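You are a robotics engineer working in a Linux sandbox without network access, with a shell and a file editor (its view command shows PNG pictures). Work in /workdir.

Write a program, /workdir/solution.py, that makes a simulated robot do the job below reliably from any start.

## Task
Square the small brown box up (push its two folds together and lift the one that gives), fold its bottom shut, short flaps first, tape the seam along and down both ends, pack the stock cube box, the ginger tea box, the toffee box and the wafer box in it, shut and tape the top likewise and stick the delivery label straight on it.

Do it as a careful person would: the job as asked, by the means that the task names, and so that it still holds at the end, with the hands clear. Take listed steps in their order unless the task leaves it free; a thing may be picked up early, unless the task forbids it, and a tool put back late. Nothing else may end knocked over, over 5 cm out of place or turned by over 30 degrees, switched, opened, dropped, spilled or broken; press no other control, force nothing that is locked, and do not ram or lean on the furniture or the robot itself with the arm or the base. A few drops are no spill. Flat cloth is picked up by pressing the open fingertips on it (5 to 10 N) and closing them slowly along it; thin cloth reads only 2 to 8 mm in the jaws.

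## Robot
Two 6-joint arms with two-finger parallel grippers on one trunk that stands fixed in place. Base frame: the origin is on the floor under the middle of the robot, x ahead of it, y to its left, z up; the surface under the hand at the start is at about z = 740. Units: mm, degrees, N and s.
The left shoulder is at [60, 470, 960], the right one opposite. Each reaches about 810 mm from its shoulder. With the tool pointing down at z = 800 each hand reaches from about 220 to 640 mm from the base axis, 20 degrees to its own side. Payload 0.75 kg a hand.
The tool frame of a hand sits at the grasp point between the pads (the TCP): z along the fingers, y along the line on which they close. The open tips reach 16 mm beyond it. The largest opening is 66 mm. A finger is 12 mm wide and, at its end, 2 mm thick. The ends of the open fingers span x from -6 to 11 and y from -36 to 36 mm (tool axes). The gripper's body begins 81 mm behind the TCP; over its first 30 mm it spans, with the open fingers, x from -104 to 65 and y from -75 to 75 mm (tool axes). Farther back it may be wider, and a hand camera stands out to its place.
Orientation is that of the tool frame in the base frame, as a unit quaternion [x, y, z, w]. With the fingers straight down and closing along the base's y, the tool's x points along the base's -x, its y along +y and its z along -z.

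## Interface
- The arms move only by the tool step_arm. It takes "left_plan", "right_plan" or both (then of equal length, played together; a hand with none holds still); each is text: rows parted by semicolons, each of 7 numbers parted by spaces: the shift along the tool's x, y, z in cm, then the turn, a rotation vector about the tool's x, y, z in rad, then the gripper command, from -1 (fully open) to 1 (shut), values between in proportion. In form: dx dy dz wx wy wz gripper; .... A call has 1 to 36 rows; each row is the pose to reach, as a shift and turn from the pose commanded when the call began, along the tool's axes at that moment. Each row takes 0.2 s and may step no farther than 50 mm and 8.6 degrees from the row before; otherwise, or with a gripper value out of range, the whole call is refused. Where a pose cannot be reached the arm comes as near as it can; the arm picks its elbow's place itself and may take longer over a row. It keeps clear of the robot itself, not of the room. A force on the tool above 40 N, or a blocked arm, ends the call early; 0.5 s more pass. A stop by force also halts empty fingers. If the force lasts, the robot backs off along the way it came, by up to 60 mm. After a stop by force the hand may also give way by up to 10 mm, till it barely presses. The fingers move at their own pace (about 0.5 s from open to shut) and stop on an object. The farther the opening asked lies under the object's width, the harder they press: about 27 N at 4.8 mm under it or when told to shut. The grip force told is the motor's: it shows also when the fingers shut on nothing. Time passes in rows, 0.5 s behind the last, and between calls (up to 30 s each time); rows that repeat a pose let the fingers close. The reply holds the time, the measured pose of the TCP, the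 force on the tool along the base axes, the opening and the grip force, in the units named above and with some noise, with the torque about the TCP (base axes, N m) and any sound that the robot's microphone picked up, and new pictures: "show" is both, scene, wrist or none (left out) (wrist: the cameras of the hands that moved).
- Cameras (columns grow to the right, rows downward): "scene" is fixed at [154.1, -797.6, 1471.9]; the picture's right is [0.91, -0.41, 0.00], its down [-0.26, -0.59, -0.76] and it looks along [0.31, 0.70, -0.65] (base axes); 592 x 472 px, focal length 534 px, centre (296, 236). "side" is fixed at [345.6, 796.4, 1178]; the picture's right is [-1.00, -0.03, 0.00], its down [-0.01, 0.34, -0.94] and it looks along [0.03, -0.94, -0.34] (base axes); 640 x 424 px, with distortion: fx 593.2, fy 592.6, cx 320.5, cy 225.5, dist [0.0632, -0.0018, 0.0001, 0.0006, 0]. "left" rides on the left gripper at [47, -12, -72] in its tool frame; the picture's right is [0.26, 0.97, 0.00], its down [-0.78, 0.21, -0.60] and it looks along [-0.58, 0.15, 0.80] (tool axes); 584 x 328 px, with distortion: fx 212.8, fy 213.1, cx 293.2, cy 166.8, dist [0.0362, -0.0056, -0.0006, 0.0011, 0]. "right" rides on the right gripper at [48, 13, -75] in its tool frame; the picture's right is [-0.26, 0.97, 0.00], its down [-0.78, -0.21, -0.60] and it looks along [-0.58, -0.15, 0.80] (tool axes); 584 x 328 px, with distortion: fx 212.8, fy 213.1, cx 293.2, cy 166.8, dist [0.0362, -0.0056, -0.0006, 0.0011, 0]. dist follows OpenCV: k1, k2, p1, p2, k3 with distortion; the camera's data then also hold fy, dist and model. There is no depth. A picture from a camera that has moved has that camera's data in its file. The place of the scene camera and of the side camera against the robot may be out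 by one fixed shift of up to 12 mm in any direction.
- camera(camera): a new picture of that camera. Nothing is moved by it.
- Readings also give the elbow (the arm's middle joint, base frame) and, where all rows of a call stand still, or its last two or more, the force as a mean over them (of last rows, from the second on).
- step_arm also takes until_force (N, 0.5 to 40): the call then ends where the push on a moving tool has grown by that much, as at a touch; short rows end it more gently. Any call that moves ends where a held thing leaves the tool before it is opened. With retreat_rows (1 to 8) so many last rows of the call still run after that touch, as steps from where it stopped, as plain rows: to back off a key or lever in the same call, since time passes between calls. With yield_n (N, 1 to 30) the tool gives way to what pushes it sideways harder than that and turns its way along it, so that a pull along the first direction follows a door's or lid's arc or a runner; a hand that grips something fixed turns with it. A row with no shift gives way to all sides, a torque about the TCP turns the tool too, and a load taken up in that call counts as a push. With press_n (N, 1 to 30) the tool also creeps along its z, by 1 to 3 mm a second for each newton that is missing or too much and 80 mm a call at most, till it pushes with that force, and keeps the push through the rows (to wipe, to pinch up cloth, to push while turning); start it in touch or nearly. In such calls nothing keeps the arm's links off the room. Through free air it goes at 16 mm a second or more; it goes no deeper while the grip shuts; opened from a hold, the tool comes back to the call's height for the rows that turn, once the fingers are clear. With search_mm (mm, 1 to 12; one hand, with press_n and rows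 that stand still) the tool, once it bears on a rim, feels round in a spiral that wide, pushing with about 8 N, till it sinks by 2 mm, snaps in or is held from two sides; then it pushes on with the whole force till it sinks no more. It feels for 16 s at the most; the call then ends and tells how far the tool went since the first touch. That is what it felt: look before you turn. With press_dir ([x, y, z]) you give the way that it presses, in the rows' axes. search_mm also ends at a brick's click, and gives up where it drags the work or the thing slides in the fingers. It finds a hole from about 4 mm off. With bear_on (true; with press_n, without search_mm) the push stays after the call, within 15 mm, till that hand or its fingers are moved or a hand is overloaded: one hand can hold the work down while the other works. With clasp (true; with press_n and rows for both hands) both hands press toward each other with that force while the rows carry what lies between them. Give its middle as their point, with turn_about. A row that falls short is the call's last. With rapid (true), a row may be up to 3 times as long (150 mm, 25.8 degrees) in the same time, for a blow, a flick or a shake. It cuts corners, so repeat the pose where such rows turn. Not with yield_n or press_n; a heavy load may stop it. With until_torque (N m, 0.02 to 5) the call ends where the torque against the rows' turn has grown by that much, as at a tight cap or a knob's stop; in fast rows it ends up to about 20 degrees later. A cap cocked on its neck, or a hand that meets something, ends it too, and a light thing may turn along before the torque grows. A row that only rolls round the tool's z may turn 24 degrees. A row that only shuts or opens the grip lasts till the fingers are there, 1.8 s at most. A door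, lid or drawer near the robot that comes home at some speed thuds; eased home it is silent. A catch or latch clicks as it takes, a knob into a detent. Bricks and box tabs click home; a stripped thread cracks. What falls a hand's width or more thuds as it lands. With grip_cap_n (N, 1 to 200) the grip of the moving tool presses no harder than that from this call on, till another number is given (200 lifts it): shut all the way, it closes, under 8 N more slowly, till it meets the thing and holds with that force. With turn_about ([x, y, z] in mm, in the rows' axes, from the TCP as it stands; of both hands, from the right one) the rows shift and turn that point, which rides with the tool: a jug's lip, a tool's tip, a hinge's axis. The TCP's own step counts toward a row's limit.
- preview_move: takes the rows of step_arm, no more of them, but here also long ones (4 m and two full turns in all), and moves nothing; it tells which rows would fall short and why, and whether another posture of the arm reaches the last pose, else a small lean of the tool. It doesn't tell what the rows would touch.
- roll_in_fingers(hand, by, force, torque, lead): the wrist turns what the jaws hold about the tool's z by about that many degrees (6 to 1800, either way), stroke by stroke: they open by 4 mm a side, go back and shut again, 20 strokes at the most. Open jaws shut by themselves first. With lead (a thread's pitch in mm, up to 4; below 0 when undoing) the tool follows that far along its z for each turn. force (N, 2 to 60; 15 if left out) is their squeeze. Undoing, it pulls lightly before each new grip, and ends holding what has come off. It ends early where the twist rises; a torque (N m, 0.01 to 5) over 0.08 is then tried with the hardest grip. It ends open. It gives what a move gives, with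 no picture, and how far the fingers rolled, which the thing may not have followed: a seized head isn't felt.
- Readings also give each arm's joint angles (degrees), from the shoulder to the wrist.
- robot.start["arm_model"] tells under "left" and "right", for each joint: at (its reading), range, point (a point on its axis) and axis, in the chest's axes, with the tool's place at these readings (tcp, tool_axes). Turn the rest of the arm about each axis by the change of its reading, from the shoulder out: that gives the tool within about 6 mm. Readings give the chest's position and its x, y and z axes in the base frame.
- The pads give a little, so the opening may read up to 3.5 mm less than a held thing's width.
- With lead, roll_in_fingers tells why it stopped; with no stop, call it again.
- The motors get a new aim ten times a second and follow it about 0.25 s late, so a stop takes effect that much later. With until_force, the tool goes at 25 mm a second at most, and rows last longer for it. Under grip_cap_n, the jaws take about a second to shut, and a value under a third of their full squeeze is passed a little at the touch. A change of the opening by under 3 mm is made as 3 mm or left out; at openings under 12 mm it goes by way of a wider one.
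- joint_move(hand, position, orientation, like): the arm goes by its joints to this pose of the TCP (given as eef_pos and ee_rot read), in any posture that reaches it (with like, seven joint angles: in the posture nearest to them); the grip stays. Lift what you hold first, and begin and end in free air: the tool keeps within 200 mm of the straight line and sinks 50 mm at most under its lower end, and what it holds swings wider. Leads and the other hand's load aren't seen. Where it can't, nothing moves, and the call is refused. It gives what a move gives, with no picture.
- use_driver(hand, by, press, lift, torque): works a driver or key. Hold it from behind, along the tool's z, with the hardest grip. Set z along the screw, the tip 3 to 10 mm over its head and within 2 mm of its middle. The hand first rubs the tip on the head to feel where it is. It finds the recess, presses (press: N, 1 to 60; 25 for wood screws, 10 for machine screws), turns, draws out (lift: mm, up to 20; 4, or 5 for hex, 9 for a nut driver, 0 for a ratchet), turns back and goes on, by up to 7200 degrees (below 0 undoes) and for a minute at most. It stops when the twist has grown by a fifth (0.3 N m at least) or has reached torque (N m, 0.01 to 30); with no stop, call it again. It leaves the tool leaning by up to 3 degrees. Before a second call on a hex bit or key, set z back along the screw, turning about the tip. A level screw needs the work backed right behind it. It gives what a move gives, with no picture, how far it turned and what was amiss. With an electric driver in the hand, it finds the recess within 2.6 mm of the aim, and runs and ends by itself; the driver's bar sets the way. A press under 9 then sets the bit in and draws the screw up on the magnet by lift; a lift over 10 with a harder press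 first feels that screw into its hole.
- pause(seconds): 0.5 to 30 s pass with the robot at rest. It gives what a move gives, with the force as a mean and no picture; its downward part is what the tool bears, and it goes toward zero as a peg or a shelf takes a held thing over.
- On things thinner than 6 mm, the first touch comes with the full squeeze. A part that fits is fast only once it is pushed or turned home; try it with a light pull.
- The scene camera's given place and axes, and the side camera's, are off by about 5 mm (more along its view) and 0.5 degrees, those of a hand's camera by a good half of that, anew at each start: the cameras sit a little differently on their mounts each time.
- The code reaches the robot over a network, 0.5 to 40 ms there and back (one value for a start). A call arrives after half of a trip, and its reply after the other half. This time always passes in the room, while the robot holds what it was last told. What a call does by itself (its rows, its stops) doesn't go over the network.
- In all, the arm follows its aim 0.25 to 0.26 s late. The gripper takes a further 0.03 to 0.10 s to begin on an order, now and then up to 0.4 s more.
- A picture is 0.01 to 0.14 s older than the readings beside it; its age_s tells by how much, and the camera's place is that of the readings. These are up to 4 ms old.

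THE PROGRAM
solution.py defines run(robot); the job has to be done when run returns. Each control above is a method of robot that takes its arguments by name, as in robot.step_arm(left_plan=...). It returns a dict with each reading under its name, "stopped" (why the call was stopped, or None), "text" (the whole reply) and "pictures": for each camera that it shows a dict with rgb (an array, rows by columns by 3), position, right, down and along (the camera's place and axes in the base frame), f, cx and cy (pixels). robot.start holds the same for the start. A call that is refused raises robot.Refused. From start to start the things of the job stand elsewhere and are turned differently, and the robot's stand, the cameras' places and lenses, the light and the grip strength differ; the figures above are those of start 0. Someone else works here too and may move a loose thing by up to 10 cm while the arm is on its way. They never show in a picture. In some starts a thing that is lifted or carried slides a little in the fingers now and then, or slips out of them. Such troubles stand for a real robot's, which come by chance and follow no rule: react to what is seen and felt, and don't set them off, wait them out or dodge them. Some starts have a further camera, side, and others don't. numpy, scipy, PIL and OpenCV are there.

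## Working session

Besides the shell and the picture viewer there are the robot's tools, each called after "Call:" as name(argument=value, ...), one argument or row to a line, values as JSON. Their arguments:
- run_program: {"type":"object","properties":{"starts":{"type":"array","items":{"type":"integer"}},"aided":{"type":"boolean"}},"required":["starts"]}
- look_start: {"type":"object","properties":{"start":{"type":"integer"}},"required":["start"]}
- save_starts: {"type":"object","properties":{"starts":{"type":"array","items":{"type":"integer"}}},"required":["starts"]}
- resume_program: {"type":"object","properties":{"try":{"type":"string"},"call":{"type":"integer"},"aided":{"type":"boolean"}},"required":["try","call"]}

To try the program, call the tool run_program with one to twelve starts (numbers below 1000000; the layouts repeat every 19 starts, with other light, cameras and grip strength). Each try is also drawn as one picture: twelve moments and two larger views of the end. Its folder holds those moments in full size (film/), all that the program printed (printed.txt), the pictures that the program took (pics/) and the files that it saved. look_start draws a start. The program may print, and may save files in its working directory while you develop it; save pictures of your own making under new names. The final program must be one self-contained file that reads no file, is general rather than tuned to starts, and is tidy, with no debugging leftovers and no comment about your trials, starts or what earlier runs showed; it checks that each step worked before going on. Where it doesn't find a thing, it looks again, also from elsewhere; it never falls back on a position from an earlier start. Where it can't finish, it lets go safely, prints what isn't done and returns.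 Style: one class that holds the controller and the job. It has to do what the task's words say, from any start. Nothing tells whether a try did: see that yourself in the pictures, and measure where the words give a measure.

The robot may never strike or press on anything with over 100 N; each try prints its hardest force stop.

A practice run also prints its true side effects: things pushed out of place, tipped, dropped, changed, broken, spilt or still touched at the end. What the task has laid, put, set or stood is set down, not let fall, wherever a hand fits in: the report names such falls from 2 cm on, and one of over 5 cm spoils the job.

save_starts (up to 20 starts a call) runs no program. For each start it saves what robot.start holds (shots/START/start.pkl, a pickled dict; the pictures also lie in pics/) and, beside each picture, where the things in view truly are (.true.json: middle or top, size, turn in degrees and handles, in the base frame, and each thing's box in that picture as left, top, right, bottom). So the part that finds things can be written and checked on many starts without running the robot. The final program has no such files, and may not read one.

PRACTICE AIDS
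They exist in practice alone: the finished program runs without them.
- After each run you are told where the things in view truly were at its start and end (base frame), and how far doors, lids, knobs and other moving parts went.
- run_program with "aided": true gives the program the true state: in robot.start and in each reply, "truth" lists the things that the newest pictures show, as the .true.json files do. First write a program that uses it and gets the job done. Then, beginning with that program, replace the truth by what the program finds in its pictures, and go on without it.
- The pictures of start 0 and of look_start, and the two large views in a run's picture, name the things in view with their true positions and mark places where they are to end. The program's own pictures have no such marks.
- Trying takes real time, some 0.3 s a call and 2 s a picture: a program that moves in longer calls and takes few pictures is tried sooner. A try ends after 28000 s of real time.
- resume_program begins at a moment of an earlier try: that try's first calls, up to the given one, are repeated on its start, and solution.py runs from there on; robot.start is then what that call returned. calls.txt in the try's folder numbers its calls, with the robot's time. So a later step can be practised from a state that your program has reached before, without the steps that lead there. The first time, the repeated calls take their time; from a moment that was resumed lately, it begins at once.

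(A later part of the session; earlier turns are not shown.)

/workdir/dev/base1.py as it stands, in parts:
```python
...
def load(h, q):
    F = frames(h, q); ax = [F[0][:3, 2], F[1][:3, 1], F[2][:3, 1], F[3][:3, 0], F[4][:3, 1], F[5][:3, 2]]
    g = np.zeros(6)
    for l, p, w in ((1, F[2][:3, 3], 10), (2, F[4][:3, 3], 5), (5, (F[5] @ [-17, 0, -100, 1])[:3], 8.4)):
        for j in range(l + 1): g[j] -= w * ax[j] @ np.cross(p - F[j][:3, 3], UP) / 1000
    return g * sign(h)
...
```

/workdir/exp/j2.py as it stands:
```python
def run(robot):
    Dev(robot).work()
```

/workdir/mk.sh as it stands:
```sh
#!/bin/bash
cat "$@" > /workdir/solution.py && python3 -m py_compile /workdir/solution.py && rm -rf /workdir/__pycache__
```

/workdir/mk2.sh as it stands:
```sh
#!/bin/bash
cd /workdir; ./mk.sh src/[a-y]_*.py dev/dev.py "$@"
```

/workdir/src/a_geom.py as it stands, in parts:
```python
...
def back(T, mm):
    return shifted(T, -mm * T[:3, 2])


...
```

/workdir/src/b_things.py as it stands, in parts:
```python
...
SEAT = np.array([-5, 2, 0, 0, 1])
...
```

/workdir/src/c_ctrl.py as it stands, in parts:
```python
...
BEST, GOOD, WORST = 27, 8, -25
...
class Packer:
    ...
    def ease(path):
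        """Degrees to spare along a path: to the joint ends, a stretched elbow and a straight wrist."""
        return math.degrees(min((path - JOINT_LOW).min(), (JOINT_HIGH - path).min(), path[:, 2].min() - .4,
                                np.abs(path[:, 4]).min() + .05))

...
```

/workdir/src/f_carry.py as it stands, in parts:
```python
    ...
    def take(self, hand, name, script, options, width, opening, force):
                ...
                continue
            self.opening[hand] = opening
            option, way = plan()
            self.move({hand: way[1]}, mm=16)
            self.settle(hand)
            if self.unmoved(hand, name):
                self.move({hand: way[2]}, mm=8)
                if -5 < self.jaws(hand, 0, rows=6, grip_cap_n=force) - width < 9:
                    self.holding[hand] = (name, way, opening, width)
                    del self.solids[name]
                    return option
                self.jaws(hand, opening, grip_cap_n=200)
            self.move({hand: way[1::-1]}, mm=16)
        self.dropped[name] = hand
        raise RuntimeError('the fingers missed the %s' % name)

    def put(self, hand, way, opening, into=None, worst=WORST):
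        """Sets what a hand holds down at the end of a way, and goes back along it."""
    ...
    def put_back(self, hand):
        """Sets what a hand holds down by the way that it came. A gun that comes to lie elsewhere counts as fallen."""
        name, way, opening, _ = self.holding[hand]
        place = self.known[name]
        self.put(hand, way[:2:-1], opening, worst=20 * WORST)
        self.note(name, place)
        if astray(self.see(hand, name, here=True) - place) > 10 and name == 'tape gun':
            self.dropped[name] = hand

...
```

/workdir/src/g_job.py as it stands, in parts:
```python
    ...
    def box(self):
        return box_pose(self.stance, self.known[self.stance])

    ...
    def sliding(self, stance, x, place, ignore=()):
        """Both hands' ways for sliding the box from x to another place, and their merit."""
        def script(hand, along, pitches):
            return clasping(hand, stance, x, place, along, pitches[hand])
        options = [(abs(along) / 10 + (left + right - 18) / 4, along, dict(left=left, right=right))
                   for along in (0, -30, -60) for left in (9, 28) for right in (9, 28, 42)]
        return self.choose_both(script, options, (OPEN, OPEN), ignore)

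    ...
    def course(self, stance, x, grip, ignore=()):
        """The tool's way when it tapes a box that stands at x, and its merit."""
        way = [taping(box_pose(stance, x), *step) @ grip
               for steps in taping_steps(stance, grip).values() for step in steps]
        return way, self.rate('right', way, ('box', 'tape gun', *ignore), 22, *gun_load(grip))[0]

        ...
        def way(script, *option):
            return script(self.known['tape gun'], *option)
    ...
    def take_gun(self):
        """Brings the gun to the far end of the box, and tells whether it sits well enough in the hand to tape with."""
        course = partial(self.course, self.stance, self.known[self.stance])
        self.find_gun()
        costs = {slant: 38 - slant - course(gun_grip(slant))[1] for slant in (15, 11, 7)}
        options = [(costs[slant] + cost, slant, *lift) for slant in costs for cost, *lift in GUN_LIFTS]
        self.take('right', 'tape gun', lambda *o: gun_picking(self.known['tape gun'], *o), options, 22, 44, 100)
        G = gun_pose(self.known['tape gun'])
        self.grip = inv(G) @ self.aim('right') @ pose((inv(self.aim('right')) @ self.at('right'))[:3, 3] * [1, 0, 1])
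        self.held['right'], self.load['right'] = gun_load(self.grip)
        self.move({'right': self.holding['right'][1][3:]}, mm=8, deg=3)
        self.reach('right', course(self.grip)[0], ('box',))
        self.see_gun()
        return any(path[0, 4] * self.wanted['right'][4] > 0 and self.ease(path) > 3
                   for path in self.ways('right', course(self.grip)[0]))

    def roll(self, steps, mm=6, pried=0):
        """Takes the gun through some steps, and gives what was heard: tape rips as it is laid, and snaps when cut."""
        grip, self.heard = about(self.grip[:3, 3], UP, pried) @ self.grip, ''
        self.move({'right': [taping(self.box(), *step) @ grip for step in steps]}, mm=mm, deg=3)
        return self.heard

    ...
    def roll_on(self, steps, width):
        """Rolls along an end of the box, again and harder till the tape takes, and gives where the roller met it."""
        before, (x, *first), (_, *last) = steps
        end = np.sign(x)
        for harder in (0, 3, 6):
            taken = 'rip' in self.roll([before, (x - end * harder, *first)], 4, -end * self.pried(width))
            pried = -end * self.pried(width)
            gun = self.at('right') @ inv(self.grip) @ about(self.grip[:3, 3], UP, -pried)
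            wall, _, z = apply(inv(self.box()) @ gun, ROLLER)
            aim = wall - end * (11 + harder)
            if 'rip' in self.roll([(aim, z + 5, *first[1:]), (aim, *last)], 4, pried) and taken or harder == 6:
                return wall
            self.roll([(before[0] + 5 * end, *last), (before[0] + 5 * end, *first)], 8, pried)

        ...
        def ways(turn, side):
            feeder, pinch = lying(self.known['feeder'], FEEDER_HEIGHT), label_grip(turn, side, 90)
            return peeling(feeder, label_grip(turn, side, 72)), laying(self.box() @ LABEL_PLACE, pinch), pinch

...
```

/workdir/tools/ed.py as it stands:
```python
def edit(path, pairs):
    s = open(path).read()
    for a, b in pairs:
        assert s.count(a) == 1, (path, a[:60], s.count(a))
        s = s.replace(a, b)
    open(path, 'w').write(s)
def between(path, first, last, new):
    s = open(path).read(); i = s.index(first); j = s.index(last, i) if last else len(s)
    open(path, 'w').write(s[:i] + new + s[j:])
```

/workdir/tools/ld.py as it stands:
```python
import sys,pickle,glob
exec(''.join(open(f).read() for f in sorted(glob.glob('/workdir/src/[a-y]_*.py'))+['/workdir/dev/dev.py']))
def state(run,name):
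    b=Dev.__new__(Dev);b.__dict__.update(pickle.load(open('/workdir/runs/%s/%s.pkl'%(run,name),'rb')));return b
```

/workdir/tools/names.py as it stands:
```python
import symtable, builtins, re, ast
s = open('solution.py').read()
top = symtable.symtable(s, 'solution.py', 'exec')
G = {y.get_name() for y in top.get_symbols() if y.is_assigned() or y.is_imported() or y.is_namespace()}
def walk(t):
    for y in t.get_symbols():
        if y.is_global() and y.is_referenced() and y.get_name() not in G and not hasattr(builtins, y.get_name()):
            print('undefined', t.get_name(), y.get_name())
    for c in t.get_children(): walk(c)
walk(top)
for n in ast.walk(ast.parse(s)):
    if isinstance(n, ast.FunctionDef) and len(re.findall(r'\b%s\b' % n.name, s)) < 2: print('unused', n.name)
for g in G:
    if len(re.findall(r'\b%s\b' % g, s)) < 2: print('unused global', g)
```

```bash
cd /workdir && cat > /tmp/e.py <<'EOF'
exec(open('tools/ed.py').read())
edit('src/g_job.py',[
('''        """Rolls along an end of the box, again and harder till the tape takes, and gives where the roller met it."""
''','''        """Rolls along an end of the box, again and harder till the tape takes, and gives where the roller met it.

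        A gun that has given way on the near end is not rolled again, as it would climb back onto the box.
        """
'''),
('''            if 'rip' in self.roll([(aim, z + 5, *first[1:]), (aim, *last)], 4, pried) and taken or harder == 6:
                return wall
''','''            taken &= 'rip' in self.roll([(aim, z + 5, *first[1:]), (aim, *last)], 4, pried)
            if taken or pried > 4 or harder == 6:
                return wall
'''),
('''                   for along in (0, -30, -60) for left in (9, 28) for right in (9, 28, 42)]''',
 '''                   for along in (0, -30, -60, -85) for left, right in itertools.product((9, 28, 42), repeat=2)]'''),
('''        return any(path[0, 4] * self.wanted['right'][4] > 0 and self.ease(path) > 3
                   for path in self.ways('right', course(self.grip)[0]))''',
'''        deep = self.seat[3] < 3 + 8 * self.setbacks
        return deep and any(path[0, 4] * self.wanted['right'][4] > 0 and self.ease(path) > 3
                            for path in self.ways('right', course(self.grip)[0]))'''),
])
edit('src/f_carry.py',[
('''                    self.holding[hand] = (name, way, opening, width)
''','''                    self.holding[hand], self.seat = (name, way, opening, width), SEAT
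'''),
('''        self.put(hand, way[:2:-1], opening, worst=20 * WORST)''',
'''        self.put(hand, [back(T, max(self.seat[3], 0)) for T in way[:2:-1]], opening, worst=20 * WORST)'''),
])
EOF
python3 /tmp/e.py; python3 tools/names.py; awk 'length>120' src/*.py; python3 - <<'EOF'
import pickle,numpy as np
R=pickle.load(open('/workdir/tools/sb4.pkl','rb'))
for k in range(3):
    s=np.array([r['seat'] for r in R if r['k']==k]);print(k,len(s),np.percentile(s[:,3],[1,5,25,50,75,90,95,97,99]).round(1))
for r in R:
    if r['seat'][3]>2.2:print(r['f'],r['k'],r['seat'].round(1))
EOF
```

```text
unused run
unused __init__
unused global run
0 215 [-5.2 -4.3 -3.1 -1.9 -1.   0.3  1.7  2.2  5.4]
1 215 [-4.6 -4.2 -2.8 -1.8 -0.8  0.4  1.9  2.1  5.6]
2 211 [-5.3 -5.  -3.6 -2.5 -1.5 -0.3  1.4  2.   5.2]
102_start248/222 0 [-5.6 -0.4 -0.2  3.7  0.4]
102_start248/227 1 [-6.9  1.8 -0.6  4.   0.1]
102_start248/233 2 [-6.1 13.9  0.2  6.5  3.8]
102_start248/310 0 [-6.3  0.4 -0.2  2.3  0.6]
102_start253/263 0 [-4.6 -0.7  0.1  3.   0.1]
102_start253/268 1 [-4.2 -1.1 -0.6  3.7 -0.5]
102_start253/274 2 [-3.7 -1.1  0.2  2.8  0.4]
107_start256/149 0 [-4.8 -0.6  0.9  5.7 -0.2]
107_start256/154 1 [-5.7  1.   0.8  5.7 -0.5]
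107_start256/160 2 [-5.9 -0.2  1.7  3.2  1.7]
112_start256/466 0 [-4.4  3.9 -2.   5.2 -0.2]
112_start256/471 1 [-5.5  6.2 -2.1  5.7 -0.5]
112_start256/477 2 [-4.6  6.  -1.5  5.3  0.9]
113_start27/221 0 [-3.1 -5.7  0.  16.3 -0.3]
113_start27/232 1 [ 1.4 -4.5  0.7 16.2 -0.9]
113_start27/238 2 [-1.1 -5.6 -0.2 11.3  1.6]
113_start7/178 0 [-4.3 -2.4 -1.5  5.4 -0. ]
113_start7/183 1 [-5.5 -1.8 -1.7  4.8 -0.5]
113_start7/189 2 [-2.8 -2.6 -1.7  4.3  2.3]
```

```bash
cd /workdir
timeout 560 python3 tools/dry4.py 2>&1 | tail -25 | cut -c1-200
```

```text
0 t1115 n368 p74 cpu26 | bench [355 -130 -34]; drag 130 [-28 28]->[466 -245 -54]; tof->[463 40]; slide-turn_over
1 t1061 n337 p69 cpu20 | bench [355 -130 -34]; slide-turn_over
2 t1197 n397 p79 cpu26 | bench [355 -130 -34]; drag -130 [0 100]->[368 -175 -107]; gin->[265 80]; l sto[-12 9 1]; sto->[400 160]; r waf[490 -17 -96 0 12 28 -1]; l waf[-24 17 -1]; waf->[490 240]; slide
3 t1095 n352 p71 cpu25 | bench [355 -130 -34]; fill [355 -220 0]; slide-turn_over; l sto[12 -9 -1]
4 t1106 n354 p71 cpu32 | bench [345 -130 -37]; fill [370 -205 0]; slide-turn_over
5 t1122 n365 p73 cpu28 | bench [355 -130 -34]; fill [355 -220 0]; sto->[490 240]; slide-turn_over
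6 t1170 n384 p76 cpu23 | bench [345 -130 -34]; drag 130 [100 0]->[374 -252 -92]; sto->[445 160]; tof->[490 280]; slide-turn_over
7 t1113 n363 p73 cpu21 | bench [355 -130 -34]; sto->[355 120]; slide-turn_over
8 t1150 n382 p77 cpu22 | bench [355 -130 -34]; l tof[0 9 1]; tof->[490 280]; sto->[400 120]; slide-turn_over; slide-peel
9 t1079 n347 p71 cpu19 | bench [355 -130 -34]; sto->[288 80]; slide-turn_over
10 t1053 n333 p69 cpu21 | bench [355 -130 -34]; fill [370 -220 0]; slide-turn_over
11 t1123 n369 p75 cpu43 | bench [355 -130 -34]; fill [355 -175 -6]; drag 130 [49 -49]->[391 -209 -91]; gin->[490 320]; r tap[376 -496 3 0 0 0 180]; r tap[11 76 0 0]; slide-turn_over
12 t1055 n336 p69 cpu20 | bench [355 -130 -34]; fill [370 -220 0]; sto->[265 80]; slide-turn_over
13 t1122 n366 p74 cpu26 | bench [355 -130 -34]; drag -130 [-71 71]->[347 -242 -95]; tof->[490 0]; sto->[400 120]; slide-turn_over
14 t1094 n354 p71 cpu52 | bench [345 -130 -31]; fill [355 -220 -6]; slide-turn_over; l tof[24 9 -1]
15 t1125 n368 p74 cpu24 | bench [355 -130 -34]; fill [370 -220 0]; drag -130 [70 0]->[338 -267 -85]; sto->[265 80]; tof->[490 120]; slide-turn_over
16 t1183 n382 p76 cpu83 | bench [385 -130 -37]; fill [400 -235 6]; waf->[383 200]; r sto[533 33 -9 0 -24 23 -1]; take_gun:2176 r m-3(e15 c28); slide-turn_over; put:1505 r m3(e5 c2)
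17 t1119 n368 p74 cpu23 | bench [355 -130 -34]; drag -130 [-71 71]->[373 -147 -111]; tof->[310 240]; sto->[490 280]; slide-turn_over
18 t1038 n333 p69 cpu17 | bench [355 -130 -34]; sto->[328 80]; slide-turn_over
```

```bash
cd /workdir && rm -rf bak/src114 && cp -r src bak/src114 && ./mk2.sh exp/j2.py; df -h /workdir | tail -1
```

```text
/dev/vda        252G   16G   66G  20% /
```

Call:
run_program(
  starts=[27,256,7,275,259,248],
  aided=true,
)

```text
start 27: the program ran to its end; ended at 1601 s after 592 calls; force stops 0; side effects: none; picture: runs/114_start27/film.png
truly, at the start (base frame, mm): small brown box middle [414.0, -150.0, 742.0], turned -74.0 degrees; stock cube box middle [296.0, 34.0, 755.0], turned 16.0 degrees; small brown box inside top [371.0, -163.0, 818.0], turned -74.0 degrees; ginger tea box middle [241.0, 159.0, 760.0], turned -3.0 degrees; toffee box middle [415.0, 35.0, 756.0], turned -84.0 degrees; wafer box middle [404.0, 218.0, 759.0], turned 154.0 degrees; delivery label middle [540.0, 58.0, 815.0], turned -55.0 degrees; small brown box back bottom flap middle [371.0, -319.0, 751.0], turned to 0.0 degrees (shut 90.0, open 0.0); small brown box back wall middle [456.0, -294.0, 751.0], turned to 178.0 degrees (shut 90.0, open 0.0); small brown box front bottom flap middle [328.0, -175.0, 742.0], turned to 0.0 degrees (shut 90.0, open 0.0); small brown box left bottom flap middle [322.0, -140.0, 748.0], turned to 0.0 degrees (shut 90.0, open 0.0); small brown box left wall middle [404.0, -116.0, 748.0], turned to 2.0 degrees (shut 90.0, open 0.0); small brown box right bottom flap middle [384.0, -351.0, 744.0], turned to -0.0 degrees (shut 90.0, open 0.0); small brown box right wall middle [466.0, -328.0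, 744.0], turned to 2.0 degrees (shut 90.0, open 0.0); small brown box back top flap middle [541.0, -269.0, 751.0], turned to 0.0 degrees (shut 90.0, open 0.0); small brown box front top flap middle [499.0, -125.0, 742.0], turned to 0.0 degrees (shut 90.0, open 0.0)
truly, at the end (base frame, mm): small brown box middle [305.0, -145.0, 792.0], turned -2.0 degrees; stock cube box middle [252.0, -175.0, 762.0], turned -3.0 degrees; small brown box inside top [303.0, -221.0, 748.0], turned -2.0 degrees; ginger tea box middle [356.0, -268.0, 767.0], turned -179.0 degrees; toffee box middle [250.0, -261.0, 763.0], turned 179.0 degrees; wafer box middle [356.0, -185.0, 766.0], turned 180.0 degrees; delivery label middle [304.0, -187.0, 845.0], turned -92.0 degrees; small brown box back top flap middle [302.0, -260.0, 843.0], turned to 90.2 degrees (shut 90.0, open 0.0); small brown box back wall middle [301.0, -298.0, 792.0], turned to 90.2 degrees (shut 90.0, open 0.0); small brown box right top flap middle [377.0, -223.0, 839.0], turned to 90.0 degrees (shut 90.0, open 0.0); small brown box left top flap middle [229.0, -219.0, 839.0], turned to 90.0 degrees (shut 90.0, open 0.0); small brown box front top flap middle [304.0, -183.0, 843.0], turned to 90.3 degrees (shut 90.0, open 0.0); red tape gun middle [441.0, -528.0, 769.0], turned -3.0 degrees; small brown box right wall middle [415.0, -224.0, 792.0], turned to 89.8 degrees (shut 90.0, open 0.0); small brown box left wall middle [191.0, -218.0, 792.0], turned to 89.8 degrees (shut 90.0, open 0.0); small brown box back bottom flap middle [302.0, -260.0, 742.0], turned to 90.0 degrees (shut 90.0, open 0.0)
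truly, parts that move: small brown box back bottom flap turns from 90 (shut) to 0 (open) degrees: 0 at the start, -11.6 to 90.3 on the way, 90 at the end; small brown box back wall turns from 90 (shut) to 0 (open) degrees: 178 at the start, 88.7 to 178 on the way, 90.2 at the end; small brown box front bottom flap turns from 90 (shut) to 0 (open) degrees: 0 at the start, -1.2 to 90.3 on the way, 90 at the end; small brown box left bottom flap turns from 90 (shut) to 0 (open) degrees: 0 at the start, 0 to 122.8 on the way, 89.7 at the end; small brown box left wall turns from 90 (shut) to 0 (open) degrees: 2 at the start, 2 to 91.3 on the way, 89.8 at the end; small brown box right bottom flap turns from 90 (shut) to 0 (open) degrees: -0 at the start, -0 to 122.1 on the way, 89.7 at the end; small brown box right wall turns from 90 (shut) to 0 (open) degrees: 2 at the start, 2 to 91.3 on the way, 89.8 at the end; small brown box back top flap turns from 90 (shut) to 0 (open) degrees: 0 at the start, -24.7 to 90.3 on the way, 90.2 at the end
Could not shut and tape its bottom: the tape has gaps.
The box is packed, taped and labelled.

start 256: the program ran to its end; ended at 1447 s after 547 calls; force stops 0; side effects: none; picture: runs/114_start256/film.png
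truly, at the start (base frame, mm): small brown box middle [405.0, -105.0, 742.0], turned -84.0 degrees; stock cube box middle [408.0, 68.0, 755.0], turned 171.0 degrees; small brown box inside top [360.0, -110.0, 818.0], turned -84.0 degrees; ginger tea box middle [328.0, 271.0, 760.0], turned 85.0 degrees; toffee box middle [442.0, 170.0, 756.0], turned 96.0 degrees; wafer box middle [589.0, 260.0, 759.0], turned -172.0 degrees; delivery label middle [610.0, 132.0, 815.0], turned -111.0 degrees; small brown box back wall middle [420.0, -254.0, 751.0], turned to 178.0 degrees (shut 90.0, open 0.0); small brown box front bottom flap middle [316.0, -114.0, 742.0], turned to 0.0 degrees (shut 90.0, open 0.0); small brown box left wall middle [401.0, -70.0, 748.0], turned to 2.0 degrees (shut 90.0, open 0.0); small brown box back bottom flap middle [332.0, -264.0, 751.0], turned to 0.0 degrees (shut 90.0, open 0.0); small brown box left bottom flap middle [316.0, -79.0, 748.0], turned to 0.0 degrees (shut 90.0, open 0.0); small brown box right wall middle [424.0, -289.0, 744.0], turned to 2.0 degrees (shut 90.0, open 0.0); small brown box right bottom flap middle [339.0, -298.0, 744.0], turned to -0.0 degrees (shut 90.0, open 0.0); small brown box front top flap middle [493.0, -96.0, 742.0], turned to 0.0 degrees (shut 90.0, open 0.0); small brown box left top flap middle [485.0, -61.0, 748.0], turned to 0.0 degrees (shut 90.0, open 0.0)
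truly, at the end (base frame, mm): small brown box middle [415.0, -46.0, 792.0], turned -38.0 degrees; stock cube box middle [354.0, -40.0, 762.0], turned -38.0 degrees; small brown box inside top [367.0, -106.0, 748.0], turned -38.0 degrees; ginger tea box middle [437.0, -105.0, 767.0], turned 144.0 degrees; toffee box middle [306.0, -106.0, 763.0], turned -37.0 degrees; wafer box middle [393.0, -175.0, 766.0], turned 142.0 degrees; delivery label middle [382.0, -86.0, 845.0], turned -128.0 degrees; small brown box back top flap middle [343.0, -137.0, 843.0], turned to 90.2 degrees (shut 90.0, open 0.0); small brown box back wall middle [320.0, -167.0, 792.0], turned to 90.1 degrees (shut 90.0, open 0.0); small brown box right top flap middle [425.0, -152.0, 839.0], turned to 89.9 degrees (shut 90.0, open 0.0); small brown box right wall middle [455.0, -175.0, 792.0], turned to 89.9 degrees (shut 90.0, open 0.0); red tape gun middle [564.0, -406.0, 769.0], turned 18.0 degrees
truly, parts that move: small brown box back wall turns from 90 (shut) to 0 (open) degrees: 178 at the start, 89.3 to 178 on the way, 90.1 at the end; small brown box front bottom flap turns from 90 (shut) to 0 (open) degrees: 0 at the start, -1.4 to 90.3 on the way, 90 at the end; small brown box left wall turns from 90 (shut) to 0 (open) degrees: 2 at the start, 2 to 90.7 on the way, 89.9 at the end; small brown box back bottom flap turns from 90 (shut) to 0 (open) degrees: 0 at the start, -7.9 to 90.3 on the way, 90 at the end; small brown box left bottom flap turns from 90 (shut) to 0 (open) degrees: 0 at the start, 0 to 125.3 on the way, 89.7 at the end; small brown box right wall turns from 90 (shut) to 0 (open) degrees: 2 at the start, 2 to 90.7 on the way, 89.9 at the end; small brown box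 right bottom flap turns from 90 (shut) to 0 (open) degrees: -0 at the start, -0 to 123.6 on the way, 89.7 at the end; small brown box front top flap turns from 90 (shut) to 0 (open) degrees: 0 at the start, -22.8 to 90.3 on the way, 90.3 at the end
Could not pack 2 of the goods: a move was stopped in row 9 (right hand): the held thing left the tool; the commanded pose is now the measured one.
Could not pack 3 of the goods: a move was stopped in row 9 (left hand): the held thing left the tool; the commanded pose is now the measured one.
Could not shut and tape the top: a move was stopped in row 7 (right hand): the held thing left the tool; the commanded pose is now the measured one.
The box is packed, taped and labelled.

start 7: the program ran to its end; ended at 1437 s after 532 calls; force stops 0; side effects: none; picture: runs/114_start7/film.png
truly, at the start (base frame, mm): small brown box middle [319.0, -153.0, 742.0], turned -80.0 degrees; stock cube box middle [330.0, 60.0, 755.0], turned -93.0 degrees; small brown box inside top [275.0, -161.0, 818.0], turned -80.0 degrees; ginger tea box middle [304.0, 259.0, 760.0], turned 74.0 degrees; toffee box middle [448.0, 64.0, 756.0], turned -40.0 degrees; wafer box middle [456.0, 219.0, 759.0], turned 21.0 degrees; delivery label middle [598.0, 136.0, 815.0], turned -113.0 degrees; small brown box left wall middle [313.0, -118.0, 748.0], turned to 2.0 degrees (shut 90.0, open 0.0); small brown box left top flap middle [397.0, -103.0, 748.0], turned to 0.0 degrees (shut 90.0, open 0.0); small brown box left bottom flap middle [229.0, -133.0, 748.0], turned to 0.0 degrees (shut 90.0, open 0.0); small brown box front top flap middle [407.0, -137.0, 742.0], turned to 0.0 degrees (shut 90.0, open 0.0); small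 brown box front bottom flap middle [232.0, -169.0, 742.0], turned to 0.0 degrees (shut 90.0, open 0.0); small brown box back wall middle [346.0, -300.0, 751.0], turned to 178.0 degrees (shut 90.0, open 0.0); small brown box back top flap middle [433.0, -285.0, 751.0], turned to 0.0 degrees (shut 90.0, open 0.0); label feeder middle [622.0, 126.0, 777.0], turned -113.0 degrees; small brown box back bottom flap middle [258.0, -316.0, 751.0], turned to 0.0 degrees (shut 90.0, open 0.0)
truly, at the end (base frame, mm): small brown box middle [397.0, -47.0, 792.0], turned -33.0 degrees; stock cube box middle [336.0, -47.0, 762.0], turned 147.0 degrees; small brown box inside top [356.0, -112.0, 748.0], turned -33.0 degrees; ginger tea box middle [381.0, -176.0, 767.0], turned 148.0 degrees; toffee box middle [292.0, -115.0, 763.0], turned 147.0 degrees; wafer box middle [428.0, -108.0, 766.0], turned 148.0 degrees; delivery label middle [370.0, -87.0, 845.0], turned -123.0 degrees; small brown box back top flap middle [335.0, -145.0, 843.0], turned to 90.2 degrees (shut 90.0, open 0.0); red tape gun middle [517.0, -473.0, 769.0], turned 20.0 degrees; small brown box back wall middle [314.0, -177.0, 792.0], turned to 90.1 degrees (shut 90.0, open 0.0); small brown box right top flap middle [418.0, -152.0, 839.0], turned to 90.0 degrees (shut 90.0, open 0.0); small brown box right wall middle [450.0, -173.0, 792.0], turned to 89.9 degrees (shut 90.0, open 0.0)
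truly, parts that move: small brown box left wall turns from 90 (shut) to 0 (open) degrees: 2 at the start, 2 to 89.9 on the way, 89.9 at the end; small brown box left top flap turns from 90 (shut) to 0 (open) degrees: 0 at the start, 0 to 118.4 on the way, 90 at the end; small brown box left bottom flap turns from 90 (shut) to 0 (open) degrees: 0 at the start, 0 to 128.1 on the way, 89.7 at the end; small brown box front top flap turns from 90 (shut) to 0 (open) degrees: 0 at the start, -24.9 to 90.3 on the way, 90.3 at the end; small brown box front bottom flap turns from 90 (shut) to 0 (open) degrees: 0 at the start, -1.7 to 90.3 on the way, 90 at the end; small brown box back wall turns from 90 (shut) to 0 (open) degrees: 178 at the start, 90.1 to 178 on the way, 90.1 at the end; small brown box back top flap turns from 90 (shut) to 0 (open) degrees: 0 at the start, -25.6 to 90.3 on the way, 90.2 at the end; small brown box back bottom flap turns from 90 (shut) to 0 (open) degrees: 0 at the start, -6.5 to 90.3 on the way, 90 at the end
Could not pack 3 of the goods: a move was stopped in row 8 (left hand): the held thing left the tool; the commanded pose is now the measured one.
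The box is packed, taped and labelled.

start 275: the program ran to its end; ended at 1438 s after 514 calls; force stops 0; side effects: none; picture: runs/114_start275/film.png
truly, at the start (base frame, mm): small brown box middle [405.0, -105.0, 742.0], turned -84.0 degrees; stock cube box middle [408.0, 68.0, 755.0], turned 171.0 degrees; small brown box inside top [360.0, -110.0, 818.0], turned -84.0 degrees; ginger tea box middle [328.0, 271.0, 760.0], turned 85.0 degrees; toffee box middle [442.0, 170.0, 756.0], turned 96.0 degrees; wafer box middle [589.0, 260.0, 759.0], turned -172.0 degrees; delivery label middle [610.0, 132.0, 815.0], turned -111.0 degrees; small brown box left bottom flap middle [316.0, -79.0, 748.0], turned to 0.0 degrees (shut 90.0, open 0.0); small brown box front bottom flap middle [316.0, -114.0, 742.0], turned to 0.0 degrees (shut 90.0, open 0.0); small brown box left wall middle [401.0, -70.0, 748.0], turned to 2.0 degrees (shut 90.0, open 0.0); small brown box back bottom flap middle [332.0, -264.0, 751.0], turned to 0.0 degrees (shut 90.0, open 0.0); small brown box left top flap middle [485.0, -61.0, 748.0], turned to 0.0 degrees (shut 90.0, open 0.0); small brown box back wall middle [420.0, -254.0, 751.0], turned to 178.0 degrees (shut 90.0, open 0.0); small brown box front top flap middle [493.0, -96.0, 742.0], turned to 0.0 degrees (shut 90.0, open 0.0); small brown box right bottom flap middle [339.0, -298.0, 744.0], turned to -0.0 degrees (shut 90.0, open 0.0); small brown box right wall middle [424.0, -289.0, 744.0], turned to 2.0 degrees (shut 90.0, open 0.0)
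truly, at the end (base frame, mm): small brown box middle [398.0, -53.0, 792.0], turned -34.0 degrees; stock cube box middle [334.0, -54.0, 762.0], turned -34.0 degrees; small brown box inside top [355.0, -117.0, 748.0], turned -34.0 degrees; ginger tea box middle [424.0, -107.0, 767.0], turned 147.0 degrees; toffee box middle [295.0, -123.0, 763.0], turned -33.0 degrees; wafer box middle [375.0, -177.0, 766.0], turned -35.0 degrees; delivery label middle [370.0, -96.0, 845.0], turned -123.0 degrees; small brown box back top flap middle [334.0, -149.0, 843.0], turned to 90.2 degrees (shut 90.0, open 0.0); small brown box back wall middle [313.0, -181.0, 792.0], turned to 90.3 degrees (shut 90.0, open 0.0); small brown box right top flap middle [417.0, -158.0, 839.0], turned to 90.0 degrees (shut 90.0, open 0.0); small brown box right wall middle [449.0, -179.0, 792.0], turned to 89.7 degrees (shut 90.0, open 0.0); red tape gun middle [567.0, -406.0, 769.0], turned 19.0 degrees
truly, parts that move: small brown box left bottom flap turns from 90 (shut) to 0 (open) degrees: 0 at the start, 0 to 128.1 on the way, 89.7 at the end; small brown box front bottom flap turns from 90 (shut) to 0 (open) degrees: 0 at the start, -1 to 90.3 on the way, 90 at the end; small brown box left wall turns from 90 (shut) to 0 (open) degrees: 2 at the start, 2 to 91.1 on the way, 89.7 at the end; small brown box back bottom flap turns from 90 (shut) to 0 (open) degrees: 0 at the start, -10.7 to 90.3 on the way, 90 at the end; small brown box left top flap turns from 90 (shut) to 0 (open) degrees: 0 at the start, 0 to 122.4 on the way, 90 at the end; small brown box back wall turns from 90 (shut) to 0 (open) degrees: 178 at the start, 88.9 to 178 on the way, 90.3 at the end; small brown box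 front top flap turns from 90 (shut) to 0 (open) degrees: 0 at the start, -23.3 to 90.3 on the way, 90.3 at the end; small brown box right bottom flap turns from 90 (shut) to 0 (open) degrees: -0 at the start, -0 to 126.3 on the way, 89.7 at the end
The box is packed, taped and labelled.

start 259: the program ran to its end; ended at 1294 s after 461 calls; force stops 0; side effects: none; picture: runs/114_start259/film.png
truly, at the start (base frame, mm): small brown box middle [375.0, -162.0, 742.0], turned -86.0 degrees; stock cube box middle [292.0, -3.0, 755.0], turned 175.0 degrees; small brown box inside top [331.0, -165.0, 818.0], turned -86.0 degrees; ginger tea box middle [338.0, 165.0, 760.0], turned -4.0 degrees; toffee box middle [424.0, 55.0, 756.0], turned 36.0 degrees; wafer box middle [282.0, 277.0, 759.0], turned 164.0 degrees; delivery label middle [543.0, 120.0, 815.0], turned -65.0 degrees; small brown box left wall middle [373.0, -127.0, 748.0], turned to 2.0 degrees (shut 90.0, open 0.0); small brown box left bottom flap middle [288.0, -133.0, 748.0], turned to 0.0 degrees (shut 90.0, open 0.0); small brown box left top flap middle [457.0, -121.0, 748.0], turned to 0.0 degrees (shut 90.0, open 0.0); small brown box front bottom flap middle [286.0, -168.0, 742.0], turned to 0.0 degrees (shut 90.0, open 0.0); small brown box front top flap middle [464.0, -155.0, 742.0], turned to 0.0 degrees (shut 90.0, open 0.0); small brown box back wall middle [386.0, -311.0, 751.0], turned to 178.0 degrees (shut 90.0, open 0.0); small brown box back bottom flap middle [297.0, -317.0, 751.0], turned to 0.0 degrees (shut 90.0, open 0.0); small brown box back top flap middle [474.0, -305.0, 751.0], turned to 0.0 degrees (shut 90.0, open 0.0); small brown box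 right wall middle [388.0, -346.0, 744.0], turned to 2.0 degrees (shut 90.0, open 0.0)
truly, at the end (base frame, mm): small brown box middle [408.0, -65.0, 792.0], turned -33.0 degrees; stock cube box middle [346.0, -64.0, 762.0], turned -33.0 degrees; small brown box inside top [366.0, -129.0, 748.0], turned -33.0 degrees; ginger tea box middle [437.0, -118.0, 767.0], turned 148.0 degrees; toffee box middle [303.0, -135.0, 763.0], turned 149.0 degrees; wafer box middle [390.0, -191.0, 766.0], turned 144.0 degrees; delivery label middle [377.0, -104.0, 845.0], turned -124.0 degrees; red tape gun middle [415.0, -518.0, 769.0], turned 8.0 degrees; small brown box back top flap middle [347.0, -163.0, 843.0], turned to 90.2 degrees (shut 90.0, open 0.0); small brown box back wall middle [326.0, -195.0, 792.0], turned to 90.6 degrees (shut 90.0, open 0.0); small brown box right top flap middle [429.0, -170.0, 839.0], turned to 90.0 degrees (shut 90.0, open 0.0); small brown box right wall middle [461.0, -190.0, 792.0], turned to 89.4 degrees (shut 90.0, open 0.0); small brown box left top flap middle [305.0, -90.0, 839.0], turned to 90.0 degrees (shut 90.0, open 0.0); small brown box front top flap middle [387.0, -97.0, 843.0], turned to 90.3 degrees (shut 90.0, open 0.0)
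truly, parts that move: small brown box left wall turns from 90 (shut) to 0 (open) degrees: 2 at the start, 2 to 89.4 on the way, 89.4 at the end; small brown box left bottom flap turns from 90 (shut) to 0 (open) degrees: 0 at the start, 0 to 126.7 on the way, 89.7 at the end; small brown box left top flap turns from 90 (shut) to 0 (open) degrees: 0 at the start, 0 to 122.4 on the way, 90 at the end; small brown box front bottom flap turns from 90 (shut) to 0 (open) degrees: 0 at the start, -1.5 to 90.3 on the way, 90 at the end; small brown box front top flap turns from 90 (shut) to 0 (open) degrees: 0 at the start, -24.7 to 90.3 on the way, 90.3 at the end; small brown box back wall turns from 90 (shut) to 0 (open) degrees: 178 at the start, 90.6 to 178 on the way, 90.6 at the end; small brown box back bottom flap turns from 90 (shut) to 0 (open) degrees: 0 at the start, -9.8 to 90.3 on the way, 90 at the end; small brown box back top flap turns from 90 (shut) to 0 (open) degrees: 0 at the start, -25.2 to 90.3 on the way, 90.2 at the end
The box is packed, taped and labelled.

start 248: the program ran to its end; ended at 1523 s after 559 calls; force stops 0; side effects: none; picture: runs/114_start248/film.png
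truly, at the start (base frame, mm): small brown box middle [368.0, -128.0, 742.0], turned -64.0 degrees; stock cube box middle [301.0, 81.0, 755.0], turned 11.0 degrees; small brown box inside top [327.0, -147.0, 818.0], turned -64.0 degrees; ginger tea box middle [289.0, 215.0, 760.0], turned 27.0 degrees; toffee box middle [429.0, 60.0, 756.0], turned 164.0 degrees; wafer box middle [425.0, 203.0, 759.0], turned 168.0 degrees; delivery label middle [573.0, 167.0, 815.0], turned -78.0 degrees; small brown box left wall middle [352.0, -96.0, 748.0], turned to 2.0 degrees (shut 90.0, open 0.0); small brown box left bottom flap middle [276.0, -133.0, 748.0], turned to 0.0 degrees (shut 90.0, open 0.0); small brown box front bottom flap middle [288.0, -166.0, 742.0], turned to 0.0 degrees (shut 90.0, open 0.0); small brown box left top flap middle [429.0, -60.0, 748.0], turned to 0.0 degrees (shut 90.0, open 0.0); small brown box front top flap middle [448.0, -90.0, 742.0], turned to 0.0 degrees (shut 90.0, open 0.0); small brown box back wall middle [432.0, -263.0, 751.0], turned to 178.0 degrees (shut 90.0, open 0.0); small brown box back bottom flap middle [352.0, -302.0, 751.0], turned to 0.0 degrees (shut 90.0, open 0.0); small brown box back top flap middle [513.0, -225.0, 751.0], turned to 0.0 degrees (shut 90.0, open 0.0); small brown box right wall middle [448.0, -295.0, 744.0], turned to 2.0 degrees (shut 90.0, open 0.0)
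truly, at the end (base frame, mm): small brown box middle [402.0, -51.0, 792.0], turned -35.0 degrees; stock cube box middle [338.0, -51.0, 762.0], turned 145.0 degrees; small brown box inside top [358.0, -114.0, 748.0], turned -35.0 degrees; ginger tea box middle [373.0, -179.0, 767.0], turned 150.0 degrees; toffee box middle [289.0, -118.0, 763.0], turned 144.0 degrees; wafer box middle [418.0, -111.0, 766.0], turned -35.0 degrees; delivery label middle [369.0, -90.0, 845.0], turned -125.0 degrees; red tape gun middle [438.0, -516.0, 769.0], turned 25.0 degrees; small brown box back top flap middle [336.0, -146.0, 843.0], turned to 90.2 degrees (shut 90.0, open 0.0); small brown box right top flap middle [419.0, -156.0, 839.0], turned to 89.9 degrees (shut 90.0, open 0.0); small brown box back wall middle [314.0, -177.0, 792.0], turned to 90.1 degrees (shut 90.0, open 0.0); small brown box right wall middle [450.0, -178.0, 792.0], turned to 89.9 degrees (shut 90.0, open 0.0); small brown box front top flap middle [380.0, -82.0, 843.0], turned to 90.3 degrees (shut 90.0, open 0.0)
truly, parts that move: small brown box left wall turns from 90 (shut) to 0 (open) degrees: 2 at the start, 2 to 92.8 on the way, 89.9 at the end; small brown box left bottom flap turns from 90 (shut) to 0 (open) degrees: 0 at the start, 0 to 122.8 on the way, 89.7 at the end; small brown box front bottom flap turns from 90 (shut) to 0 (open) degrees: 0 at the start, -1.4 to 90.3 on the way, 90 at the end; small brown box left top flap turns from 90 (shut) to 0 (open) degrees: 0 at the start, 0 to 119.9 on the way, 89.9 at the end; small brown box front top flap turns from 90 (shut) to 0 (open) degrees: 0 at the start, -19.9 to 90.3 on the way, 90.3 at the end; small brown box back wall turns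 from 90 (shut) to 0 (open) degrees: 178 at the start, 87.2 to 178 on the way, 90.1 at the end; small brown box back bottom flap turns from 90 (shut) to 0 (open) degrees: 0 at the start, -8.6 to 90.3 on the way, 90 at the end; small brown box back top flap turns from 90 (shut) to 0 (open) degrees: 0 at the start, -24.2 to 90.3 on the way, 90.2 at the end
Could not shut and tape the top: a move was stopped in row 27 (right hand): the held thing left the tool; the commanded pose is now the measured one.
The box is packed, taped and labelled.
```

```bash
cd /workdir && cp bak/final110.py solution.py; python3 tools/nearend.py '114*'; python3 tools/tapesheet.py 114; ls view/tape_114*
```

```text
114_248 139 bot 1  24/48(1.3)r 8/35(1.3)r C-5 C-1s | TTT
114_248 491 TOP 2  32/47(0.8)r 10/27(0.9) 41/60(1.0)r 30/61(2.3)r 14/48(2.5) C2rs | TTT
114_256 155 bot 1  20/43(1.6)r 10/37(1.6)r C-4 C-2s | TTT
114_256 464 TOP 1  23/46(1.6)r 21/47(1.6) C1s |  !a move was stopped in ro
114_259 150 bot 1  27/47(1.5)r 13/37(1.7) C-1r C1s | TTT
114_259 395 TOP 1  27/45(1.7)r 20/43(2.0) C3s | TTT
114_27 164 bot 1  41/46(0.0)r 11/15(0.0)r C1s | TF !the tape has gaps
114_27 235 bot 1  43/47(0.0)r 12/14(0.0)r C0s | TTT
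114_27 519 TOP 1  40/44(0.0)r 8/12(0.0)r C0rs | TTT
114_275 151 bot 1  32/44(0.3)r 4/18(0.3)rr C-5 C-1s | TTT
114_275 451 TOP 1  28/42(0.6)r 6/19(0.6)r C-3rss | TTT
114_7 163 bot 1  14/48(2.0)rs 4/43(2.3)r C-4s | TTT
114_7 469 TOP 1  26/53(2.0)r 12/42(2.0) C0rrss | TTT
view/tape_114_0.png
```

View /workdir/view/tape_114_0.png

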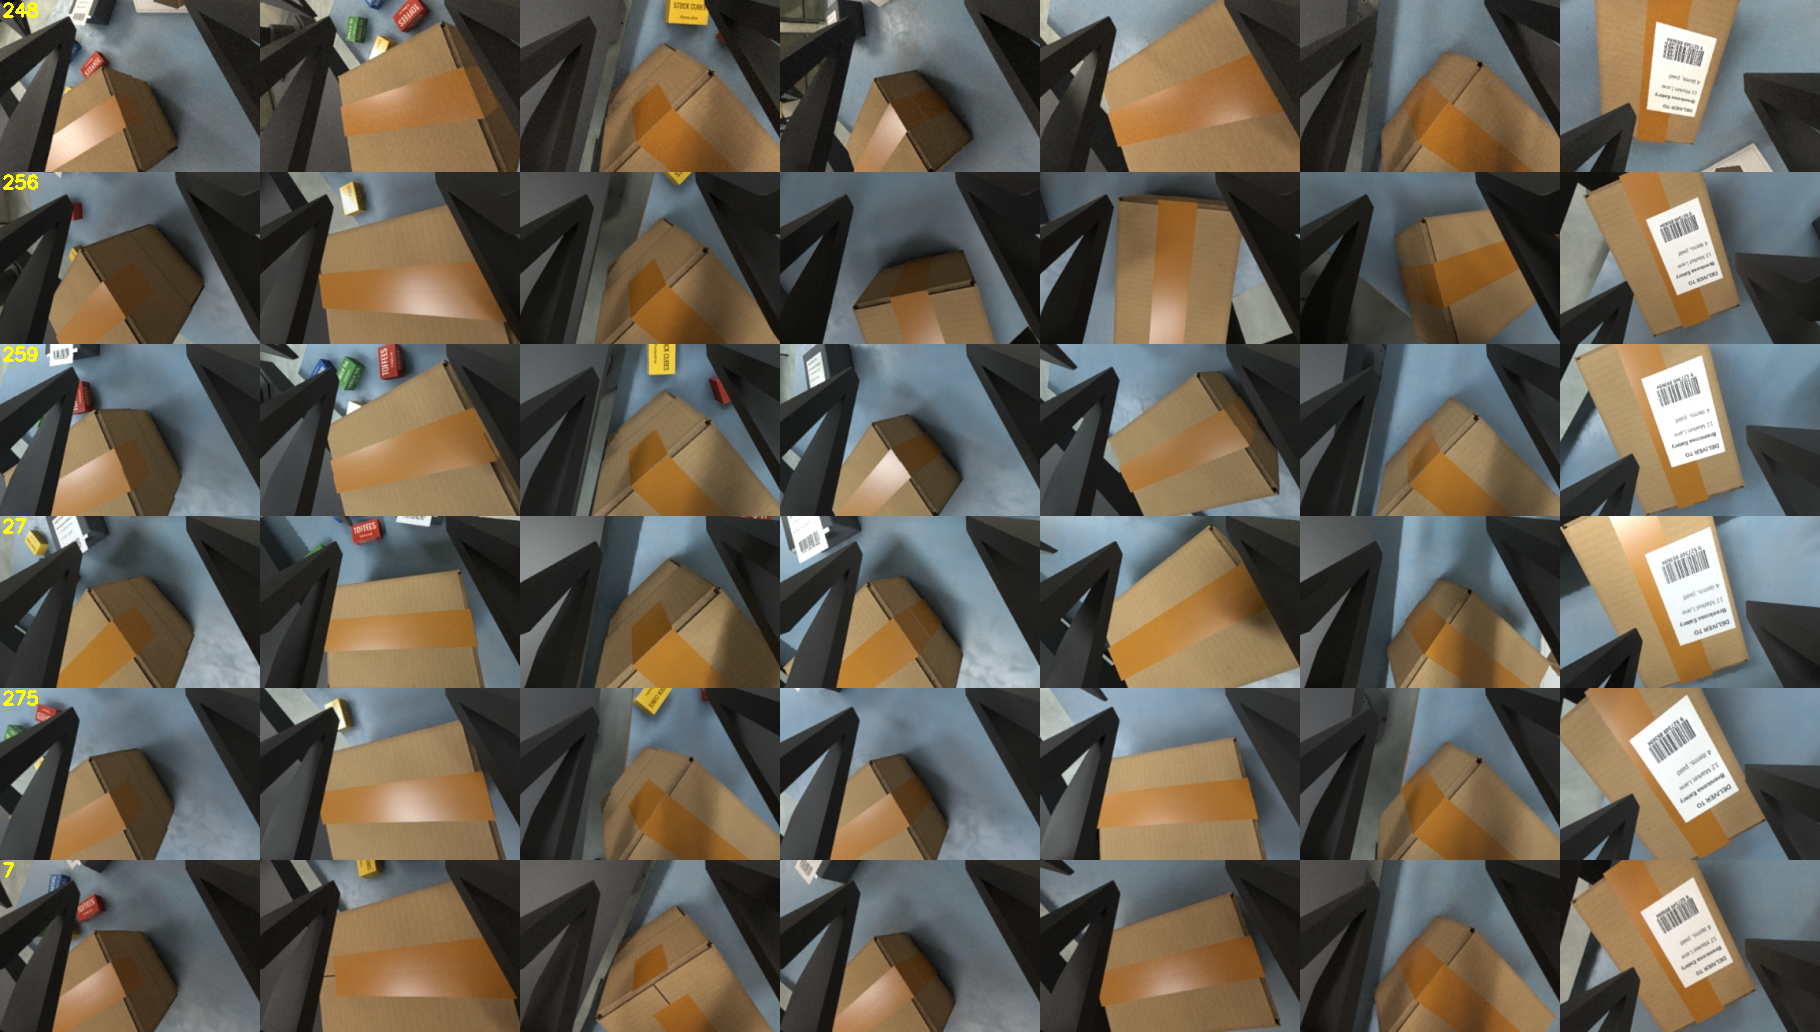

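```bash
cd /workdir && ./lg 114_start7 160 192 | cut -c1-260; echo; ./lg 113_start102 174 186 | cut -c1-260
```

```text
160 reach/travel:1139 R [451 -291 1204] e[1 1 -6] F[0 1 -5] w21.8 red t [434 -270 1164] y107 t96
161 reach/travel:1139 R [606 -250 1009] e[-1 -1 -5] F[-6 0 -4] w21.8 red t [574 -248 967] y148 t91
163 tape/roll:2185 R [610 -251 949] e[-2 -1 -7] F[-4 0 -2] w21.8 phi 150 t90 roller [133 -6 16] fk [133 3 11] box [2 -6 0]
164 roll_on/roll:2185 R [599 -249 952] e[7 -10 -4] F[12 -4 -6] w22.4 phi 147 t91 roller [127 -7 10] fk [124 5 11] box [2 -6 0]
> 164 heard: rip
165 roll_on/roll:2185 R [607 -252 964] e[3 -7 -7] F[3 -2 -8] w23.1 phi 153 t91 roller [128 -8 39] fk [123 4 53] box [2 -6 0]
> 165 heard: rip
166 tape/roll:2185 R [508 -193 1110] e[2 1 -8] F[5 1 -4] w21.8 phi 108 t92 roller [105 2 71] fk [105 3 73] box [0 -6 0]
168 land/roll:2185 R [426 -150 1118] e[1 -1 13] F[4 2 5] w21.8 phi 96 t90 roller [49 -8 65] fk [54 9 65] box [0 -6 0]
> 168 heard: rip, rip
169 seal/tape:2242 L [398 -70 934] e[3 -8 41] F[2 -3 21]
170 tape/roll:2185 R [286 -92 1116] e[-2 -1 11] F[0 3 0] w22.4 phi 100 t90 roller [-113 -23 66] fk [-99 6 63] box [0 -6 0]
> 170 heard: rip, rip, rip
171 tape/roll:2185 R [123 -14 1081] e[2 -1 -4] F[2 -4 -5] w21.8 phi 50 t95 roller [-130 -13 46] fk [-125 4 54] box [0 -6 0]
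172 tape/roll:2185 R [65 54 970] e[1 -1 -4] F[2 -5 -3] w22.1 phi 9 t90 roller [-129 -12 41] fk [-129 4 53] box [0 -6 0]
174 roll_on/roll:2185 R [73 47 963] e[-9 2 -2] F[-5 7 -7] w23.8 phi 15 t93 roller [-127 -5 14] fk [-118 8 48] box [0 -6 0]
> 174 heard: snap, rip
175 roll_on/roll:2185 R [67 50 936] e[-9 2 -3] F[-6 8 -7] w24.1 phi 10 t94 roller [-128 -7 4] fk [-120 8 43] box [0 -6 0]
> 175 heard: rip
176 seal/tape/cut/<genexpr>/roll:2185 R [157 -17 1046] e[-6 2 1] F[-4 6 -3] w25.4 phi 62 t93 roller [-136 -17 -4] fk [-92 6 20] box [0 -6 0]
> 176 heard: snap
177 tape/roll:2185 R [131 -1 1083] e[1 0 -7] F[0 0 -7] w24.8 phi 70 t92 roller [-192 -14 27] fk [-151 3 42] box [0 -6 0]
178 seal/tape:2249 L [426 15 1009] e[1 0 -4] F[6 -6 0]
179 reach/travel:1139 R [493 -377 1146] e[0 1 -5] F[4 2 -2] w21.8 red t [481 -376 1091] y90 t88
180 reach/travel:1139 R [513 -365 1179] e[0 1 -6] F[-4 1 -6] w21.8 red t [485 -345 1216] y102 t69
181 reach/travel:1139 R [438 -551 972] e[-1 1 -1] F[1 0 -3] w21.8 red t [487 -556 980] y5 t78
182 reach/travel:1139 R [387 -560 887] e[-2 -1 -1] F[0 0 -3] w21.8 red t [438 -560 888] y11 t79
183 put_back/put:1508 R [369 -489 765] e[-1 -3 -1] F[1 -1 0] w21.8 red t [417 -477 770] y-1 t0
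184 put/settle:1509 R [368 -487 764] e[-1 -1 -1] F[1 -1 0] w21.8 red t [416 -475 769] y0 t0
185 put_back/put:1510 R [476 -501 764] e[-2 -2 -1] F[-4 0 0] w21.8 red t [516 -473 770] y20 t0
186 put/jaws:1512 R [477 -501 765] e[-1 -2 -1] F[-4 0 2] w43.9 g0
187 put_back/put:1513 R [477 -501 874] e[-1 -2 -2] F[0 0 -2] w43.9
fit 188 see/fit:1357 [ 518.2 -465.9 20.3 0. ] hits [115] of [118] doubt 0.1
SAW tape gun [518 -466 20 0] error [2 7 0]
TAPED 1 True

174 seal/tape:2222 L [412 -80 935] e[2 -6 42] F[3 -3 18]
175 tape/roll:2169 R [314 -102 1112] e[1 -2 14] F[4 1 4] w21.8 phi 96 t91 roller [-100 -23 66] fk [-94 9 67] box [-1 -5 0]
> 175 heard: rip, rip, rip
176 tape/roll:2169 R [165 1 1077] e[0 -1 -1] F[1 -4 -4] w21.8 phi 48 t93 roller [-130 -21 51] fk [-125 5 58] box [-1 -5 0]
177 tape/roll:2169 R [121 74 974] e[0 -1 1] F[1 -4 -1] w21.8 phi 7 t91 roller [-132 -19 49] fk [-129 6 58] box [-1 -5 0]
179 roll_on/roll:2169 R [126 65 964] e[-12 3 0] F[-7 9 -6] w21.8 small [404 -72 866] y143 t90 phi 8 t92 roller [-122 -1 37] fk [-121 8 47] box [6 -6 0]
> 179 heard: snap, rip
180 roll_on/roll:2169 R [127 64 940] e[-11 3 3] F[-5 3 -2] w21.8 phi 10 t92 roller [-122 0 8] fk [-121 8 19] box [6 -6 0]
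> 180 heard: rip
181 seal/tape/cut/<genexpr>/roll:2169 R [202 -10 1039] e[-3 2 1] F[-3 6 -4] w22.3 phi 61 t94 roller [-132 -1 -4] fk [-118 5 4] box [6 -6 0]
182 seal/tape/cut/<genexpr>/roll:2169 R [202 -11 1042] e[-6 3 4] F[-4 8 -2] w22.4 phi 60 t94 roller [-128 -5 0] fk [-114 7 10] box [6 -6 0]
> 182 heard: snap
183 tape/roll:2169 R [175 11 1079] e[0 -1 -4] F[0 1 -7] w22.4 phi 61 t93 roller [-166 -7 36] fk [-152 4 45] box [6 -6 0]
184 seal/tape:2229 L [430 5 1014] e[0 -1 1] F[6 -5 0]
185 reach/travel:1125 R [490 -366 1155] e[1 0 -2] F[5 3 -3] w21.8 red t [478 -368 1107] y88 t90
186 reach/travel:1125 R [526 -352 1160] e[0 0 -1] F[-4 1 -5] w21.8 red t [492 -341 1186] y127 t80
```

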